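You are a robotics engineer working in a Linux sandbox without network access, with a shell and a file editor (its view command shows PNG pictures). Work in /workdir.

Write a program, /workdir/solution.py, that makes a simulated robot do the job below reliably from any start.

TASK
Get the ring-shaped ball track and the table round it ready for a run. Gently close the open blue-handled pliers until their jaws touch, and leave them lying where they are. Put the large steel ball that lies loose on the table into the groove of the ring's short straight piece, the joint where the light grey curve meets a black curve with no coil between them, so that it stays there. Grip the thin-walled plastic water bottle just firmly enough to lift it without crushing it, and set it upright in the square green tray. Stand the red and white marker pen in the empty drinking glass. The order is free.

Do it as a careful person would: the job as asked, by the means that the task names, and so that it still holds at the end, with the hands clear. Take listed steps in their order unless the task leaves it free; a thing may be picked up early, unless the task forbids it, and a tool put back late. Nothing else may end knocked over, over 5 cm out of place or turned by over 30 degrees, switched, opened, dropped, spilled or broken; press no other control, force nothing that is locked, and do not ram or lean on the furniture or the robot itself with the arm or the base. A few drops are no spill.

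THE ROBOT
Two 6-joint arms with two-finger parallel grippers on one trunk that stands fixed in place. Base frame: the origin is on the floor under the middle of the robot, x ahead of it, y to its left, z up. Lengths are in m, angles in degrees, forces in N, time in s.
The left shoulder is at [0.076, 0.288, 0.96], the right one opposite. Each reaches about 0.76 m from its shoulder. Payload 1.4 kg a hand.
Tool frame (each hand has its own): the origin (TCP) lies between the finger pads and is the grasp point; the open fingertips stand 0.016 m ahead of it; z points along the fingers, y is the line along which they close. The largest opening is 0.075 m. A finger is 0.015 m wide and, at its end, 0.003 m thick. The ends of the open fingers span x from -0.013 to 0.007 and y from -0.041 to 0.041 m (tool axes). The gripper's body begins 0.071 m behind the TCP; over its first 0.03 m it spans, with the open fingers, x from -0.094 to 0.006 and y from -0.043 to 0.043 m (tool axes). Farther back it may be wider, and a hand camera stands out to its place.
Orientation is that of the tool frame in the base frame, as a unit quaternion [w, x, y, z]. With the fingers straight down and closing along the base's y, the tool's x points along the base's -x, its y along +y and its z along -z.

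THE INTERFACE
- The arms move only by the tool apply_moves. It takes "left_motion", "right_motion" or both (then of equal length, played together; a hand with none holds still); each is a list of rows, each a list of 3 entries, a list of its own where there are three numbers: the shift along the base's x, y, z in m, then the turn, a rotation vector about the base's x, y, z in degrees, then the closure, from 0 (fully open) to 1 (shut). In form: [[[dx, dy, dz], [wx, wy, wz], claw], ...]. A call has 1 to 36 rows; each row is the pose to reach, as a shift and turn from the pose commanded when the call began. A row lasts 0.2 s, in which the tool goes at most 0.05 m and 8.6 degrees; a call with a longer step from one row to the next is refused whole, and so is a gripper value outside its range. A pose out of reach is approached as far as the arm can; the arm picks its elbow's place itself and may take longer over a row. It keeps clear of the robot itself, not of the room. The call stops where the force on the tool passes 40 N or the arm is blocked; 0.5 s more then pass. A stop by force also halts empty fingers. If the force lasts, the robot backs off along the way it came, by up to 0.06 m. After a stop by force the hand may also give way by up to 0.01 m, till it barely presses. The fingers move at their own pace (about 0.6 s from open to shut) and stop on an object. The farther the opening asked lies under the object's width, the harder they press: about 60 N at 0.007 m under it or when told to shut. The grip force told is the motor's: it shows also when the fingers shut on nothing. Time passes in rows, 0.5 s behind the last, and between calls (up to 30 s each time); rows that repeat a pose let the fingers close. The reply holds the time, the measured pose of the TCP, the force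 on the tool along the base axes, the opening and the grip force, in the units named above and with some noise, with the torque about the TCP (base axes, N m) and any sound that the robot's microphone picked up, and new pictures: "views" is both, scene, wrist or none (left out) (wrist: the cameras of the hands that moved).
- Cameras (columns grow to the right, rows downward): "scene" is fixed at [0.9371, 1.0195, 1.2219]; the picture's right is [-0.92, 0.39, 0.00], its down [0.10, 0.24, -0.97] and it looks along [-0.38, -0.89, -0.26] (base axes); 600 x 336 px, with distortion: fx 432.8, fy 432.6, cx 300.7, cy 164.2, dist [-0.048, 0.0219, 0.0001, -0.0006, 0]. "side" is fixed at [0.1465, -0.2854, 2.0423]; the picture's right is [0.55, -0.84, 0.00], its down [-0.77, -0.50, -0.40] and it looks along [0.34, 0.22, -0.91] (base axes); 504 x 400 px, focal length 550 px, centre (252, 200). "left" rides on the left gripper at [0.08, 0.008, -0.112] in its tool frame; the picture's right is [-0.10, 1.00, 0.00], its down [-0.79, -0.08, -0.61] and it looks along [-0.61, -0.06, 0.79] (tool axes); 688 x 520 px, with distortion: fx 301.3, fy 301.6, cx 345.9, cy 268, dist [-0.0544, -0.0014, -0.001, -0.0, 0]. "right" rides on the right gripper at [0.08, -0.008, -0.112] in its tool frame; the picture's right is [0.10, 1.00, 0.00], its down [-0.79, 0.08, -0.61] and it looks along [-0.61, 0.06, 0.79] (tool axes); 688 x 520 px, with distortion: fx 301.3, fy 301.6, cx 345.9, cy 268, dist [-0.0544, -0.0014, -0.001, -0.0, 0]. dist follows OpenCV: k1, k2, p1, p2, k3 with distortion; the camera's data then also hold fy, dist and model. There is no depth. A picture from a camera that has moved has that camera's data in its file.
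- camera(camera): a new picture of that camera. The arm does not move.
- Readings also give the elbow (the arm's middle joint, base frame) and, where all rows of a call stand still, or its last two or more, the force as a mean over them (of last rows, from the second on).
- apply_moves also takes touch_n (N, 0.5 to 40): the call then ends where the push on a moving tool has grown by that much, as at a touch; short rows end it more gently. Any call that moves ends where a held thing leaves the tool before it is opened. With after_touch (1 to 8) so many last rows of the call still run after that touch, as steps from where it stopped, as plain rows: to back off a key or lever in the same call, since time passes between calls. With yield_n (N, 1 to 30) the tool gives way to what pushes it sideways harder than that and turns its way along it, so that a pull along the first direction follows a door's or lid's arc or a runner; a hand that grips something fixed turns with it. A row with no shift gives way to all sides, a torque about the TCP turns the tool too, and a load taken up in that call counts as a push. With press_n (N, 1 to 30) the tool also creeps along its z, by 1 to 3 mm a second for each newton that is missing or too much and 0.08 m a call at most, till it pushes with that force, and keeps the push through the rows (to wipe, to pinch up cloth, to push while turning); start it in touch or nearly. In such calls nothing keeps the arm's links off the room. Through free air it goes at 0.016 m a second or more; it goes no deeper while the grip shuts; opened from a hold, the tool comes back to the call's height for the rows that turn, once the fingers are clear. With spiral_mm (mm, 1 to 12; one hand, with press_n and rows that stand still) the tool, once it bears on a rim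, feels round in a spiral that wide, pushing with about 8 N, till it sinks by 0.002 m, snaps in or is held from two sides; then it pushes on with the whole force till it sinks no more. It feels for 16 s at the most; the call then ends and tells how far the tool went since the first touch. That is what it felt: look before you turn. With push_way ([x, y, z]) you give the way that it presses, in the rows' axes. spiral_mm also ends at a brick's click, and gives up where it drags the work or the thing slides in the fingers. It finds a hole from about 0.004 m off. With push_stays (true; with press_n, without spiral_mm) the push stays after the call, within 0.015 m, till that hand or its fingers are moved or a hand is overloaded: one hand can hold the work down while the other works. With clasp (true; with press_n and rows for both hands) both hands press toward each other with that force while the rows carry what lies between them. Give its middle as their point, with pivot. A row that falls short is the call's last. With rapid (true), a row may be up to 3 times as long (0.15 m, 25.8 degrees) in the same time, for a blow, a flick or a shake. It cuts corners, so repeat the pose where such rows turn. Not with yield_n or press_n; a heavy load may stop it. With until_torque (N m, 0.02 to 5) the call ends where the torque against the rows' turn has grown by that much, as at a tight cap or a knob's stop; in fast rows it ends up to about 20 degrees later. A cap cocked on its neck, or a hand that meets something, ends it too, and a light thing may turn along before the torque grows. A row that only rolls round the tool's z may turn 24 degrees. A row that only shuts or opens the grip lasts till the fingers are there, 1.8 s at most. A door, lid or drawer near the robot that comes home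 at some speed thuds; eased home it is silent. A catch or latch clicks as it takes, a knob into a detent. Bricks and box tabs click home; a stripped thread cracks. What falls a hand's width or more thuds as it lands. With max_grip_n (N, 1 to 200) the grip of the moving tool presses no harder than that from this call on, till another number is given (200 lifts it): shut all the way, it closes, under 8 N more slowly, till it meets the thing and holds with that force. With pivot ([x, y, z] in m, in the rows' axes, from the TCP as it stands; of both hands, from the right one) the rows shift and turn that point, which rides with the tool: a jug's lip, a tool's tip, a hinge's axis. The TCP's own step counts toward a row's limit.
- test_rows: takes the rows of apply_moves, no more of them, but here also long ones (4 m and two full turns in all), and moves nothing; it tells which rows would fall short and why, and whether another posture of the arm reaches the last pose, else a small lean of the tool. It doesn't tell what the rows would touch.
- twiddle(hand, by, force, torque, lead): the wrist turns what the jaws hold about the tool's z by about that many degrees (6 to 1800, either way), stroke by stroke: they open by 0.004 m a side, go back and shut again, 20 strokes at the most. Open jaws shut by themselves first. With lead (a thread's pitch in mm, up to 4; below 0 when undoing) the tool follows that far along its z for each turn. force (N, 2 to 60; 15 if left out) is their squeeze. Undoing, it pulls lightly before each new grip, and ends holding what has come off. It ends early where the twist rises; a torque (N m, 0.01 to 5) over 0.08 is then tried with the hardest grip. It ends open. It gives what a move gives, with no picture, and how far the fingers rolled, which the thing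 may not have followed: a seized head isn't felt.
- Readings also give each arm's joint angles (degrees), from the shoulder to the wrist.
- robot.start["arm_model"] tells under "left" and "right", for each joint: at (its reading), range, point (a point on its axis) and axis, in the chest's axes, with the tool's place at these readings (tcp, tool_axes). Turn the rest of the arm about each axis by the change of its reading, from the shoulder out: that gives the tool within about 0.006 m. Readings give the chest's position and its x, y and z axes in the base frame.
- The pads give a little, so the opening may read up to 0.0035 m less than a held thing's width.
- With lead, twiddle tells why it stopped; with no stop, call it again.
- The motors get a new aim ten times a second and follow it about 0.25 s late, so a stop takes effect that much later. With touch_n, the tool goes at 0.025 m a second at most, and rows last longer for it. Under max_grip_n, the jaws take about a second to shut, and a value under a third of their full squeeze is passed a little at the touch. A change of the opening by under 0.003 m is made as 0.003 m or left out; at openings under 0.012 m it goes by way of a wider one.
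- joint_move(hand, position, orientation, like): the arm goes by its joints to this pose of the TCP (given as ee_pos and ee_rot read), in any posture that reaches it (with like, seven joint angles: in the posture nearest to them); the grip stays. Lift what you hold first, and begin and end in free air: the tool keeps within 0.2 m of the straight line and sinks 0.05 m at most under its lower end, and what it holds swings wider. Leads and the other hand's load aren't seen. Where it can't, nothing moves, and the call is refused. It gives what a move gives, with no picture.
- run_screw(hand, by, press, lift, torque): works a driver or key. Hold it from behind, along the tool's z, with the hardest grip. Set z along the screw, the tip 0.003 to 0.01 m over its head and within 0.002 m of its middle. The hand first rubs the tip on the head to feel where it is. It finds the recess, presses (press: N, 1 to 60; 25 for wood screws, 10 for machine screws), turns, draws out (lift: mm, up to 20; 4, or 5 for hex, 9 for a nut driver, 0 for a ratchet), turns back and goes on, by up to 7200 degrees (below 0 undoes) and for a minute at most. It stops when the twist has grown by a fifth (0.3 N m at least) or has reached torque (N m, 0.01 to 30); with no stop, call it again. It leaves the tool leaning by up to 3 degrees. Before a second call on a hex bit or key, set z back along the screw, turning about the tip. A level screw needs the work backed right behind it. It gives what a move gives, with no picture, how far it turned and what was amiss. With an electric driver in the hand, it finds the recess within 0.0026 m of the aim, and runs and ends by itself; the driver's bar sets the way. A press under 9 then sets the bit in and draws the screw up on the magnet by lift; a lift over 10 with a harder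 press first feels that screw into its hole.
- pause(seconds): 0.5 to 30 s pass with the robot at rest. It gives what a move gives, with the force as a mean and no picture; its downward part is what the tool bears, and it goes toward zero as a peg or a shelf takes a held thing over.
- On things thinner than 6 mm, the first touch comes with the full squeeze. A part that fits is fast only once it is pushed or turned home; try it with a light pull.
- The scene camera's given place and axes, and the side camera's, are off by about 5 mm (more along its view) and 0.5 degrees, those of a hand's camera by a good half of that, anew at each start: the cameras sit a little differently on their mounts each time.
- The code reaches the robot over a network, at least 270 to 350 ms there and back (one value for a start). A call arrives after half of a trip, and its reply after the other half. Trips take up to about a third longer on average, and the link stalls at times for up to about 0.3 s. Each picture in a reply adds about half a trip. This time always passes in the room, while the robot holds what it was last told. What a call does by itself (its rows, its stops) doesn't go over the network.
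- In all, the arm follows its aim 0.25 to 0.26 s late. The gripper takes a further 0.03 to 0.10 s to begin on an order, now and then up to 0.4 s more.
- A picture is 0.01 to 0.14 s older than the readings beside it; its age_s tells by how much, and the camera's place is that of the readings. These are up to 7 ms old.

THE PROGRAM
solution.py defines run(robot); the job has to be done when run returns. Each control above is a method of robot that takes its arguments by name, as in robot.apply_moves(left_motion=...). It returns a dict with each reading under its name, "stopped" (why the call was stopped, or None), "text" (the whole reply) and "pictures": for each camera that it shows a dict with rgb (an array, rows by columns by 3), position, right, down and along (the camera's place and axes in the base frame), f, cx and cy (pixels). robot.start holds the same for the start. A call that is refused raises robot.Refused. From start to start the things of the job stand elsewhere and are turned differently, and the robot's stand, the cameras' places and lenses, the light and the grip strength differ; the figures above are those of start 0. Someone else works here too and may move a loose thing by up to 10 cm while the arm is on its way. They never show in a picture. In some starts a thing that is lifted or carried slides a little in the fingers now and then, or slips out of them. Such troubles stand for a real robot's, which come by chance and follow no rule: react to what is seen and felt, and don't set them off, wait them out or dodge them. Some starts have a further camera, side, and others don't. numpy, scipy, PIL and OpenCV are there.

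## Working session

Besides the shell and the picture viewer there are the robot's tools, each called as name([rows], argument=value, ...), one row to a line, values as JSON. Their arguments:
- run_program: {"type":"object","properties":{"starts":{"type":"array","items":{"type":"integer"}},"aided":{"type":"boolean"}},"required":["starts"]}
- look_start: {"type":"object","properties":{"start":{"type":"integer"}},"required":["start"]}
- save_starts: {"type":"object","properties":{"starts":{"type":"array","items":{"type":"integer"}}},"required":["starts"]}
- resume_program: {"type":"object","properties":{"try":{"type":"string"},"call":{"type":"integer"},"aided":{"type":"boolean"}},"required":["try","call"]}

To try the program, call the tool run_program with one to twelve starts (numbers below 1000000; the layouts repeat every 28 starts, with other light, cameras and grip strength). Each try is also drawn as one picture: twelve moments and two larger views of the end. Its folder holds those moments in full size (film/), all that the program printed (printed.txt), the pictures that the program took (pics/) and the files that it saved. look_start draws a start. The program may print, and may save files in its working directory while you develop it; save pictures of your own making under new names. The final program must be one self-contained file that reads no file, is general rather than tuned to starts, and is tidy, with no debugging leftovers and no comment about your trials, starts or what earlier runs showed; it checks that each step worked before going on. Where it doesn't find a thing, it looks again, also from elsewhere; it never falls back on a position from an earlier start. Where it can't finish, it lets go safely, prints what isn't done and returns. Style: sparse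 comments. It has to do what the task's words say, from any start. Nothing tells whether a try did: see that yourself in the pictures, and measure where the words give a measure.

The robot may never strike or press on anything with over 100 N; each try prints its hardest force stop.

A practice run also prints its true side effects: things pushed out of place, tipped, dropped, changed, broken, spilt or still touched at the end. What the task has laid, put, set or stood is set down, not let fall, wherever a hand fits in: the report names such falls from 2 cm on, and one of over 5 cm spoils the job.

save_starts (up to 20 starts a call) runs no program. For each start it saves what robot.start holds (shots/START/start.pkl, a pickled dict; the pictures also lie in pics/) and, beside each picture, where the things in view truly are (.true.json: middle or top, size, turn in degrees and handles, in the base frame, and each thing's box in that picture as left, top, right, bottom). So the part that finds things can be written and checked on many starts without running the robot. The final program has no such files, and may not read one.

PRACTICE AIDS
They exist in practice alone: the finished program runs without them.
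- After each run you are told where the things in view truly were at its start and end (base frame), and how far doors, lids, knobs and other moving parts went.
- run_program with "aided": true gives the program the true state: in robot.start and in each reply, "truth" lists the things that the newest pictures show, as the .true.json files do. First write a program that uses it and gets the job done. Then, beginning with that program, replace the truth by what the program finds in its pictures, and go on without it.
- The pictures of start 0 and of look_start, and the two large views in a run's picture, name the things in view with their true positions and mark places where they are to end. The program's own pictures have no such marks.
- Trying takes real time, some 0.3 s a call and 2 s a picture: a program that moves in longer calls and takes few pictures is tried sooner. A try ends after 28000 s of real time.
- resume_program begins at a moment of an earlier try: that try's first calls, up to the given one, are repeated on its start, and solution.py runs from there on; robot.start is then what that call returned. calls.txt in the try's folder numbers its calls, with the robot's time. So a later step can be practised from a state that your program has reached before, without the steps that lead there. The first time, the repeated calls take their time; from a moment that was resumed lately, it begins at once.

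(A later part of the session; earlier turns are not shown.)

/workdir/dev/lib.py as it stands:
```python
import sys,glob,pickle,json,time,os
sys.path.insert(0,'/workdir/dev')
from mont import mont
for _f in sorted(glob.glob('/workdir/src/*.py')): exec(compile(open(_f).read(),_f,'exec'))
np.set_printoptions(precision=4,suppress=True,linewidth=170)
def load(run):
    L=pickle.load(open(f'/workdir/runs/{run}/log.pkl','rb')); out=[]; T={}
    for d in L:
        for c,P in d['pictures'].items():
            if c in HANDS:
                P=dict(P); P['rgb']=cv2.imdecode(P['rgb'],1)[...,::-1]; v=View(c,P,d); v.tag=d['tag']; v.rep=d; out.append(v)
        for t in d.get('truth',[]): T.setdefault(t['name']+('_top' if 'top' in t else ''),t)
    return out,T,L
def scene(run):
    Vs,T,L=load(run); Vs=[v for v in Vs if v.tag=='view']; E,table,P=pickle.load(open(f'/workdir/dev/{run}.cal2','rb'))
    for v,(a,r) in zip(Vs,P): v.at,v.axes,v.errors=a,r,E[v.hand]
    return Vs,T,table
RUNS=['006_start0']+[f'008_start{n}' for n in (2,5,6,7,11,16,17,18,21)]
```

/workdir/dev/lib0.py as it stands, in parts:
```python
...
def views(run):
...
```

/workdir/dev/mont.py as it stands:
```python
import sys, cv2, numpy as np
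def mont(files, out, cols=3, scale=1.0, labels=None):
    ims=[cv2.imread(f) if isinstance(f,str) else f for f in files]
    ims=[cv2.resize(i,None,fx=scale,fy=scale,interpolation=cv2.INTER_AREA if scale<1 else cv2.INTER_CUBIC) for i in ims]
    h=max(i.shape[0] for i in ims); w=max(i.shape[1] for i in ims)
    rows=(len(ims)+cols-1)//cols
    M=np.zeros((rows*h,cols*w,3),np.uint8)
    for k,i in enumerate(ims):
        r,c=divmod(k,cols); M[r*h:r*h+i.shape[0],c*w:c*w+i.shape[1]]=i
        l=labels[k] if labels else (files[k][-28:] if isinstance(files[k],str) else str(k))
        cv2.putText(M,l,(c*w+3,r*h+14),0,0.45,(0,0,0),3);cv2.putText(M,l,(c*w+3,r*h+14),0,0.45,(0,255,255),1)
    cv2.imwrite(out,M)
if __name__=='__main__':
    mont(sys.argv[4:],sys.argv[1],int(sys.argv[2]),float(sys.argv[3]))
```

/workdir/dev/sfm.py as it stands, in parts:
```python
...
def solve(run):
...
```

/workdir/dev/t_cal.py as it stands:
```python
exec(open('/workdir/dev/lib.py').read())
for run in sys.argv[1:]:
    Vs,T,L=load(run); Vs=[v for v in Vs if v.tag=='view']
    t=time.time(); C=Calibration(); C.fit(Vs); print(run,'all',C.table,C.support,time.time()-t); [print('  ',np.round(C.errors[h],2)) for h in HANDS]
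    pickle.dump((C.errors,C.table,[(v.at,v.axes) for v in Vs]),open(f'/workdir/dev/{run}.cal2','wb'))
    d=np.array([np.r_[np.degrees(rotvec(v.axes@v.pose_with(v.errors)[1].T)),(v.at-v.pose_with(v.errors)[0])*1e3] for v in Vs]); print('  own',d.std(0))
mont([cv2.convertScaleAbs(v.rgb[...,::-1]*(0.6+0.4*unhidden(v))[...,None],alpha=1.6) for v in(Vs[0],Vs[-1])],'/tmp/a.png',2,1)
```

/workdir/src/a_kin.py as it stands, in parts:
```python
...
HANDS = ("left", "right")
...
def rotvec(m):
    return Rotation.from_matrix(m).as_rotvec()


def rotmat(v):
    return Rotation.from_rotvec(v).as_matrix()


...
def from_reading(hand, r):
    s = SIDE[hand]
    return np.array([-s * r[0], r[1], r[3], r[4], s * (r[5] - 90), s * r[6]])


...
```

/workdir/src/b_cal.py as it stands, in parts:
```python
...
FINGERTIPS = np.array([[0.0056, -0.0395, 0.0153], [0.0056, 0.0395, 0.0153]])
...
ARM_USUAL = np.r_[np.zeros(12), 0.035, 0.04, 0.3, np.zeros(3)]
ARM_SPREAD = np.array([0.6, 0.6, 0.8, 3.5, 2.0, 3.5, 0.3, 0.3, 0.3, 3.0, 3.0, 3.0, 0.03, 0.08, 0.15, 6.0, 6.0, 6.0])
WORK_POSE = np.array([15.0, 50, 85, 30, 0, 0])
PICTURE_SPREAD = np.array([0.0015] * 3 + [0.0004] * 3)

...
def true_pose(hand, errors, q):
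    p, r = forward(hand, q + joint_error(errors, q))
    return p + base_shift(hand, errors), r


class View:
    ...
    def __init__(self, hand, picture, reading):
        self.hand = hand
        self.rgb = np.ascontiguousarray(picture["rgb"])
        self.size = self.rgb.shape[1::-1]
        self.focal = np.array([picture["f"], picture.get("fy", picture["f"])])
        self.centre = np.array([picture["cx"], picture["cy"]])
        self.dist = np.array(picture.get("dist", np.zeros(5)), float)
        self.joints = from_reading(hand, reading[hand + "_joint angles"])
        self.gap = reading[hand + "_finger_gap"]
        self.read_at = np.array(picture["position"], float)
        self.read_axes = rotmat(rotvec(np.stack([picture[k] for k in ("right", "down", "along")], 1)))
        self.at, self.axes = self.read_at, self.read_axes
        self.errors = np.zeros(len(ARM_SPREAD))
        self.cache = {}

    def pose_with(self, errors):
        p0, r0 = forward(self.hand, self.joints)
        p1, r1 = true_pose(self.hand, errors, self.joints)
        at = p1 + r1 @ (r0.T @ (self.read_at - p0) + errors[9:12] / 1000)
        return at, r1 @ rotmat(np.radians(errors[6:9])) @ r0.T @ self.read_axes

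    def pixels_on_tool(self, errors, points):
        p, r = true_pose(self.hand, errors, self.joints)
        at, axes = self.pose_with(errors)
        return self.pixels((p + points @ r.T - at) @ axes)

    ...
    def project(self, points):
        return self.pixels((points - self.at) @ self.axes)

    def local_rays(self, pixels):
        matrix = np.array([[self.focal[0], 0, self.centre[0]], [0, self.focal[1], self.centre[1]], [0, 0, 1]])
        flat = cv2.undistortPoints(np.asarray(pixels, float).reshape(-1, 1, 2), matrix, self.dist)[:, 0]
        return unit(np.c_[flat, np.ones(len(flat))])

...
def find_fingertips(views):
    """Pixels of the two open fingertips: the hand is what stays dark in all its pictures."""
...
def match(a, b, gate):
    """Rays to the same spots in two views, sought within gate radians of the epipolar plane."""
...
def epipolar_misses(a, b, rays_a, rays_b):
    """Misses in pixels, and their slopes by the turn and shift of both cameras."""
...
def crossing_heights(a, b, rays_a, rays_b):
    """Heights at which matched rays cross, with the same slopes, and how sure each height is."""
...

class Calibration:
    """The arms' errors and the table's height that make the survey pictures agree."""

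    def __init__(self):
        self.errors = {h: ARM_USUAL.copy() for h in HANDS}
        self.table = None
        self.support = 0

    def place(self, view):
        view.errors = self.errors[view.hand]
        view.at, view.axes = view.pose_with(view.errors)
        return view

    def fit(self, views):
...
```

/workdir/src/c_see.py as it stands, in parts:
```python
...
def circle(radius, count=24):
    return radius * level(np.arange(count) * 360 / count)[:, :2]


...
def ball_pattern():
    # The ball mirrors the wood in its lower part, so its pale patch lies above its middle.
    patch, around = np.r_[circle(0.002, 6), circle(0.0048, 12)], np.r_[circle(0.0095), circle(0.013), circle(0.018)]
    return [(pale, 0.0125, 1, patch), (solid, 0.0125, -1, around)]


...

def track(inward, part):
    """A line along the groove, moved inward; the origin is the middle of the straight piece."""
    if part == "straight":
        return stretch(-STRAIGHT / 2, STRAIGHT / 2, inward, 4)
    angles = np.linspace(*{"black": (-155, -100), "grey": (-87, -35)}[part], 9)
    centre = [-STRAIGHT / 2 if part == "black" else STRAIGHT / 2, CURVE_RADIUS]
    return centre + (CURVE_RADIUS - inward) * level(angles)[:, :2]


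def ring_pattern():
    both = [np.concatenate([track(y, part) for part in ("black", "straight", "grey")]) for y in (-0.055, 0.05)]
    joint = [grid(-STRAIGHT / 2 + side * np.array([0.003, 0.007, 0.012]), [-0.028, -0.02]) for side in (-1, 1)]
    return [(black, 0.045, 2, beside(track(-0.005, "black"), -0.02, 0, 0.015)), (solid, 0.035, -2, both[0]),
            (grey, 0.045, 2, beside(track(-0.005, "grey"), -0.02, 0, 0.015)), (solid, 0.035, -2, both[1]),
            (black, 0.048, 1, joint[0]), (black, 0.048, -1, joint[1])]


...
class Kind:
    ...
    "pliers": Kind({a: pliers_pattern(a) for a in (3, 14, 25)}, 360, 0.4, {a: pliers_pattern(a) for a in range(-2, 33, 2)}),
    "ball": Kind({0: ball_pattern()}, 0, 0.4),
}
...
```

View /tmp/a.png

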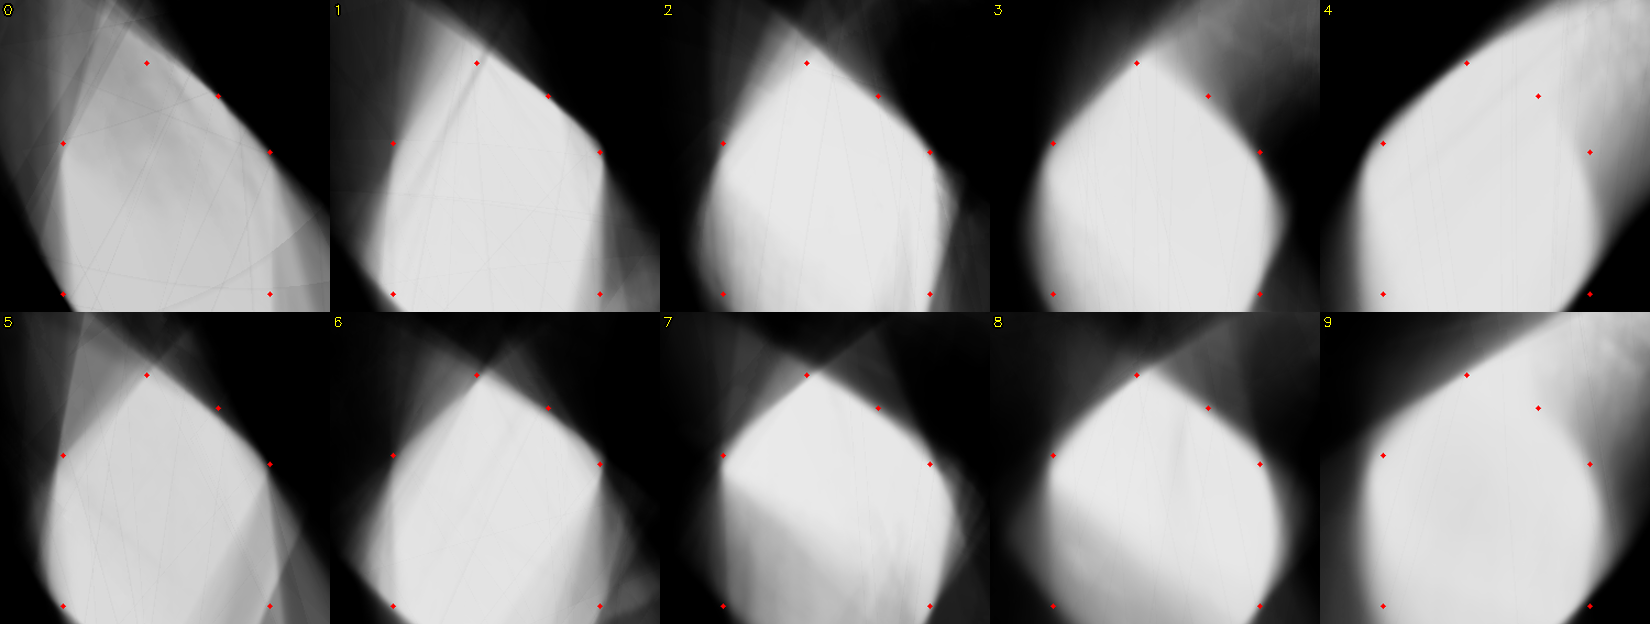

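```bash
cd /workdir; python - <<'E'
s=open('src/c_see.py').read()
s=s.replace('''def track(inward, part):''','''def track(inward, part, arc=38):''').replace('''{"black": (-155, -100), "grey": (-87, -35)}[part], 9)''','''{"black": (-90 - arc, -100), "grey": (-87, arc - 90)}[part], 8)''')
s=s.replace('''np.concatenate([track(y, part) for part in ("black", "straight", "grey")]) for y in (-0.055, 0.05)]''','''np.concatenate([track(y, part, 60) for part in ("black", "straight", "grey")]) for y in (-0.055, 0.05)]''')
s=s.replace('track(-0.005, "black")','track(-0.005, "black", 60)').replace('track(-0.005, "grey")','track(-0.005, "grey", 60)')
s=s.replace("np.r_[circle(0.002, 6), circle(0.0048, 12)], np.r_[circle(0.0095), circle(0.013), circle(0.018)]","np.r_[circle(0.002, 6), circle(0.004, 12)], np.r_[circle(0.009), circle(0.012), circle(0.017)]").replace("(solid, 0.0125, -1, around)","(solid, 0.0125, -2, around)").replace('Kind({0: ball_pattern()}, 0, 0.4)','Kind({0: ball_pattern()}, 0, 0.62)')
open('src/c_see.py','w').write(s)
E
cat > /tmp/v.py <<'E'
exec(open('/workdir/dev/lib.py').read())
Vs,T,L=load('006_start0'); E,tb,_=pickle.load(open('/workdir/dev/006_start0.cal2','rb')); C=Calibration(); C.errors=E
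ims=[]
for v in [v for v in Vs if v.tag=='grip' and v.hand=='right']:
    C.place(v); p,r=true_pose('left',E['left'],from_reading('left',v.rep['left_joint angles'])); g=v.rep['left_finger_gap']; c=(v.at-p)@r; print(c,g)
    xs=np.arange(-0.11,0.03,0.0003); zs=np.arange(-0.09,0.03,0.0003)
    for y in (np.sign(c[1])*g/2,):
        X=p+np.stack(np.broadcast_arrays(xs[None],y,zs[:,None]),-1)@r.T; u=v.project(X).astype(np.float32); im=cv2.remap(v.rgb[...,::-1],u,None,cv2.INTER_CUBIC); im=(255*(im/255.)**0.6).astype(np.uint8)
        for a in np.arange(-.1,.03,.01):
            for b in np.arange(-.08,.03,.01): cv2.circle(im,(round((a-xs[0])/.0003),round((b-zs[0])/.0003)),2 if abs(a)<1e-6 or abs(b)<1e-6 else 1,(0,0,255),-1)
        ims.append(im)
mont(ims,'/tmp/a.png',3,1.1)
E
export OMP_NUM_THREADS=1; python /tmp/v.py; timeout 500 python dev/t_see.py 006_start0 008_start{6,16,18} | grep -o "ring:[^ ]*\|ball:.*"
```

```text
[ 0.1993 -0.3491 -0.0774] 0.075
[-0.3519 -0.2015 -0.0897] 0.075
[-0.3539 -0.1999 -0.0893] 0.0
[ 0.3925  0.1077 -0.0875] 0.0
[ 0.3926  0.1068 -0.0864] 0.0748
ring:0.77(0.2,0.2,-0.2)
ball:0.72(0.4,0.6)
ring:0.69(-2.5,-1.3,0.1)
ball:0.71(0.3,0.1)
ring:0.75(-3.6,-0.9,-0.1)
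ball:0.70(0.2,-0.7)
ring:0.71(-1.4,-0.3,0.9)
ball:0.76(0.5,-0.6)
```

View /tmp/a.png

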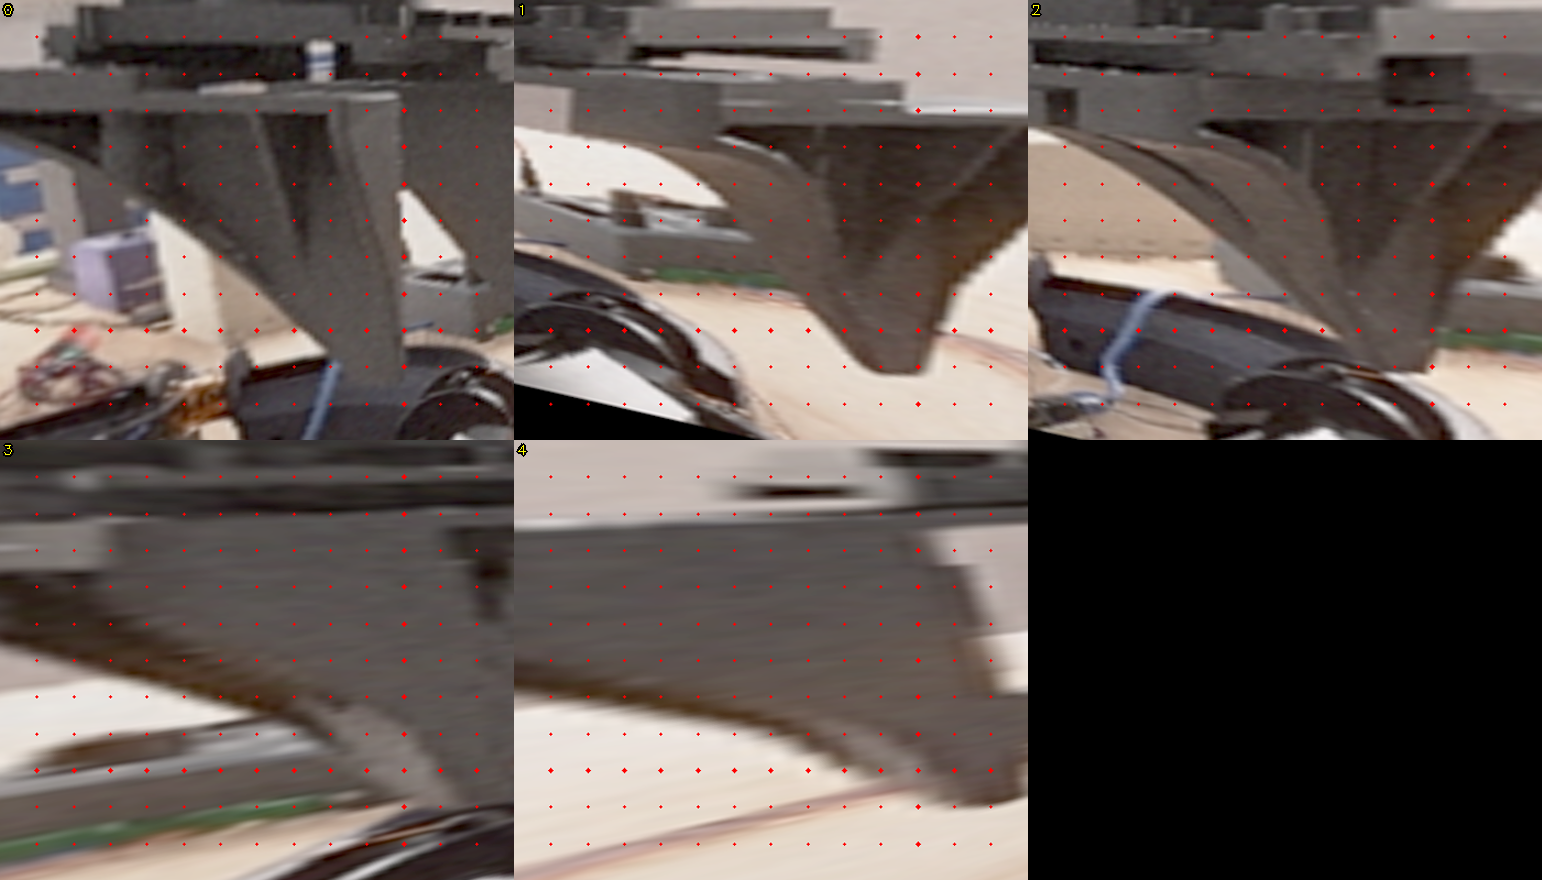

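```bash
cd /workdir; python - <<'E'
s=open('src/b_cal.py').read()
a=s.index("class Calibration:")
s=s[:a]+'''def pose_slope(view):
    """How the camera turns and shifts with each of its arm's errors."""
    at, axes = view.pose_with(view.errors)
    poses = [view.pose_with(view.errors + step) for step in np.eye(len(ARM_USUAL)) * 0.01]
    return np.array([np.r_[rotvec(r @ axes.T), p - at] for p, r in poses]).T / 0.01


def fingertip_misses(view, tips):
    def miss(errors):
        return (view.pixels_on_tool(errors, FINGERTIPS) - tips).ravel() / 0.4

    now = miss(view.errors)
    return now, np.stack([(miss(view.errors + step) - now) / 0.01 for step in np.eye(len(ARM_USUAL)) * 0.01], 1)


def robust(miss, slope):
    weight = 1 / (1 + miss * miss)
    return miss * weight, slope * weight[:, None]


def newton_step(terms):
    miss, slope = (np.concatenate(part) for part in zip(*terms))
    return -np.linalg.solve(slope.T @ slope, slope.T @ miss)


class Calibration:
    """The arms' errors and the table's height that make the survey pictures agree."""

    def __init__(self, views):
        self.views = views
        size = len(ARM_USUAL)
        usual = np.r_[ARM_USUAL, ARM_USUAL, np.zeros(6 * len(views) + 1)]
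        spread = np.r_[ARM_SPREAD, ARM_SPREAD, np.tile(PICTURE_SPREAD, len(views)), 1e3]
        self._apply(usual)
        own = [[view for view in views if view.hand == hand] for hand in HANDS]
        tips = [find_fingertips(group) for group in own]
        x = usual
        for fine, gate, scales in ((False, 0.25, np.geomspace(30, 1, 18)), (True, 0.008, np.geomspace(2, 0.8, 8))):
            pairs = [(i, j, *match(views[i], views[j], gate)) for i, j in combinations(range(len(views)), 2)]
            pairs = [pair for pair in pairs if len(pair[2]) >= 6]
            if fine:
                x[-1] = self._table_level(pairs)
            for scale in scales:
                slopes = np.zeros((len(views), 6, len(x)))
                for k, view in enumerate(views):
                    slopes[k, :, size * HANDS.index(view.hand) + np.arange(size)] = pose_slope(view).T
                    slopes[k, :, 2 * size + 6 * k + np.arange(6)] = np.eye(6)
                terms = [((x - usual) / spread, np.diag(1 / spread))]
                for i, j, rays_a, rays_b in pairs:
                    both = np.r_[slopes[i], slopes[j]]
                    miss, slope = epipolar_misses(views[i], views[j], rays_a, rays_b)
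                    terms.append(robust(miss / scale, slope @ both / scale))
                    if fine:
                        height, slope, doubt = crossing_heights(views[i], views[j], rays_a, rays_b)
                        slope = slope @ both - np.eye(len(x))[-1]
                        weight = (np.abs(miss) < 1.2) / (2 * scale * doubt)
                        terms.append(robust((height - x[-1]) * weight, slope * weight[:, None]))
                for n in range(2):
                    if tips[n] is not None:
                        miss, slope = fingertip_misses(own[n][0], tips[n])
                        terms.append((miss, np.pad(slope, ((0, 0), (n * size, len(x) - (n + 1) * size)))))
                x = x + newton_step(terms)
                self._apply(x)
        self._table_level(pairs)
        self.table = x[-1]

    def _apply(self, x):
        size = len(ARM_USUAL)
        self.errors = dict(zip(HANDS, x[:2 * size].reshape(2, size)))
        for view, own in zip(self.views, x[2 * size:-1].reshape(-1, 6)):
            view.place(self.errors[view.hand])
            view.axes, view.at = rotmat(own[:3]) @ view.axes, view.at + own[3:]

    def _table_level(self, pairs):
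        levels = np.arange(0.6, 0.9, 0.0005)
        votes = np.zeros(len(levels))
        for i, j, *rays in pairs:
            height, _, doubt = crossing_heights(self.views[i], self.views[j], *rays)
            good = (np.abs(epipolar_misses(self.views[i], self.views[j], *rays)[0]) < 0.8) & (doubt < 0.004)
            votes += np.exp(-0.5 * ((height[good] - levels[:, None]) / 0.002) ** 2).sum(1)
        self.support = votes.max()
        return levels[votes.argmax()]

    def locate(self, view):
        """Refits the arm's errors, for this picture's posture, to what the picture shares with the survey."""
        usual = self.errors[view.hand]
        view.place(usual)
        pairs = [(other, *match(view, other, 0.03)) for other in self.views]
        for scale in np.geomspace(5, 0.8, 9):
            miss, slope = (np.concatenate(part) for part in zip(*(epipolar_misses(view, *pair) for pair in pairs)))
            prior = (view.errors - usual) / POSTURE_SPREAD, np.diag(1 / POSTURE_SPREAD)
            view.place(view.errors + newton_step([prior, robust(miss / scale, slope[:, :6] @ pose_slope(view) / scale)]))
        view.support = np.sum(np.abs(miss) < 1)
        if view.support < 40:
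            view.place(usual)
'''
s=s.replace('''PICTURE_SPREAD = ''','''POSTURE_SPREAD = np.r_[0.2, 0.2, 0.2, 0.4, 0.4, 0.4, np.full(9, 1e-4), 1.5, 1.5, 1.5]
PICTURE_SPREAD = ''')
s=s.replace('''        self.at, self.axes = self.read_at, self.read_axes
        self.errors = np.zeros(len(ARM_SPREAD))
        self.cache = {}
''','''        self.cache = {}
        self.place(ARM_USUAL)

    def place(self, errors):
        self.errors = errors
        self.at, self.axes = self.pose_with(errors)
''')
s=s.replace('''    def local_rays(self, pixels):
''','''    def local_rays(self, pixels):
''')
open('src/b_cal.py','w').write(s)
s=open('dev/t_cal.py').read().replace("C=Calibration(); C.fit(Vs)","C=Calibration(Vs)"); open('dev/t_cal.py','w').write(s)
s=open('/tmp/v.py').read()
s=s.replace("E,tb,_=pickle.load(open('/workdir/dev/006_start0.cal2','rb')); C=Calibration(); C.errors=E","C=Calibration([v for v in Vs if v.tag=='view']); E=dict(C.errors); print(C.table,C.support)\nv=[v for v in Vs if v.tag=='grip' and v.hand=='left'][0]; C.locate(v); print(v.support,(v.errors-C.errors['left']).round(2)); E['left']=v.errors")
s=s.replace("C.place(v);","t=time.time(); C.locate(v); print(time.time()-t,v.support,(v.errors-C.errors['right']).round(2));")
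open('/tmp/v.py','w').write(s)
E
export OMP_NUM_THREADS=1; python /tmp/v.py
```

```text
0.7497216645616809 892.65334361651
553 [ 0.02  0.01 -0.03 -0.05 -0.04  0.01 -0.   -0.   -0.    0.    0.   -0.    0.   -0.   -0.   -0.37 -0.5   0.89]
0.34110236167907715 136 [ 0.08 -0.02  0.04  0.2   0.18  0.1  -0.    0.   -0.    0.   -0.   -0.   -0.    0.    0.   -0.28 -0.34 -0.54]
[ 0.199  -0.3494 -0.0751] 0.075
0.33646488189697266 141 [ 0.07 -0.01  0.05  0.19  0.17  0.12 -0.    0.   -0.    0.   -0.    0.   -0.    0.    0.   -0.04 -0.07 -0.53]
[-0.352  -0.2007 -0.0874] 0.075
0.3355135917663574 121 [ 0.04  0.03  0.04  0.13  0.2   0.12 -0.    0.   -0.   -0.    0.    0.   -0.    0.    0.   -0.1   0.64 -0.08]
[-0.3532 -0.199  -0.0878] 0.0
0.31975579261779785 142 [ 0.07  0.02  0.03  0.19  0.16  0.08 -0.    0.   -0.    0.    0.   -0.   -0.    0.    0.   -0.46 -0.31  0.05]
[ 0.3927  0.1074 -0.0861] 0.0
0.3224208354949951 132 [ 0.05 -0.02  0.07  0.18  0.19  0.05 -0.    0.   -0.    0.   -0.    0.   -0.    0.    0.    0.28  0.06 -0.78]
[ 0.3923  0.106  -0.0838] 0.0748
```

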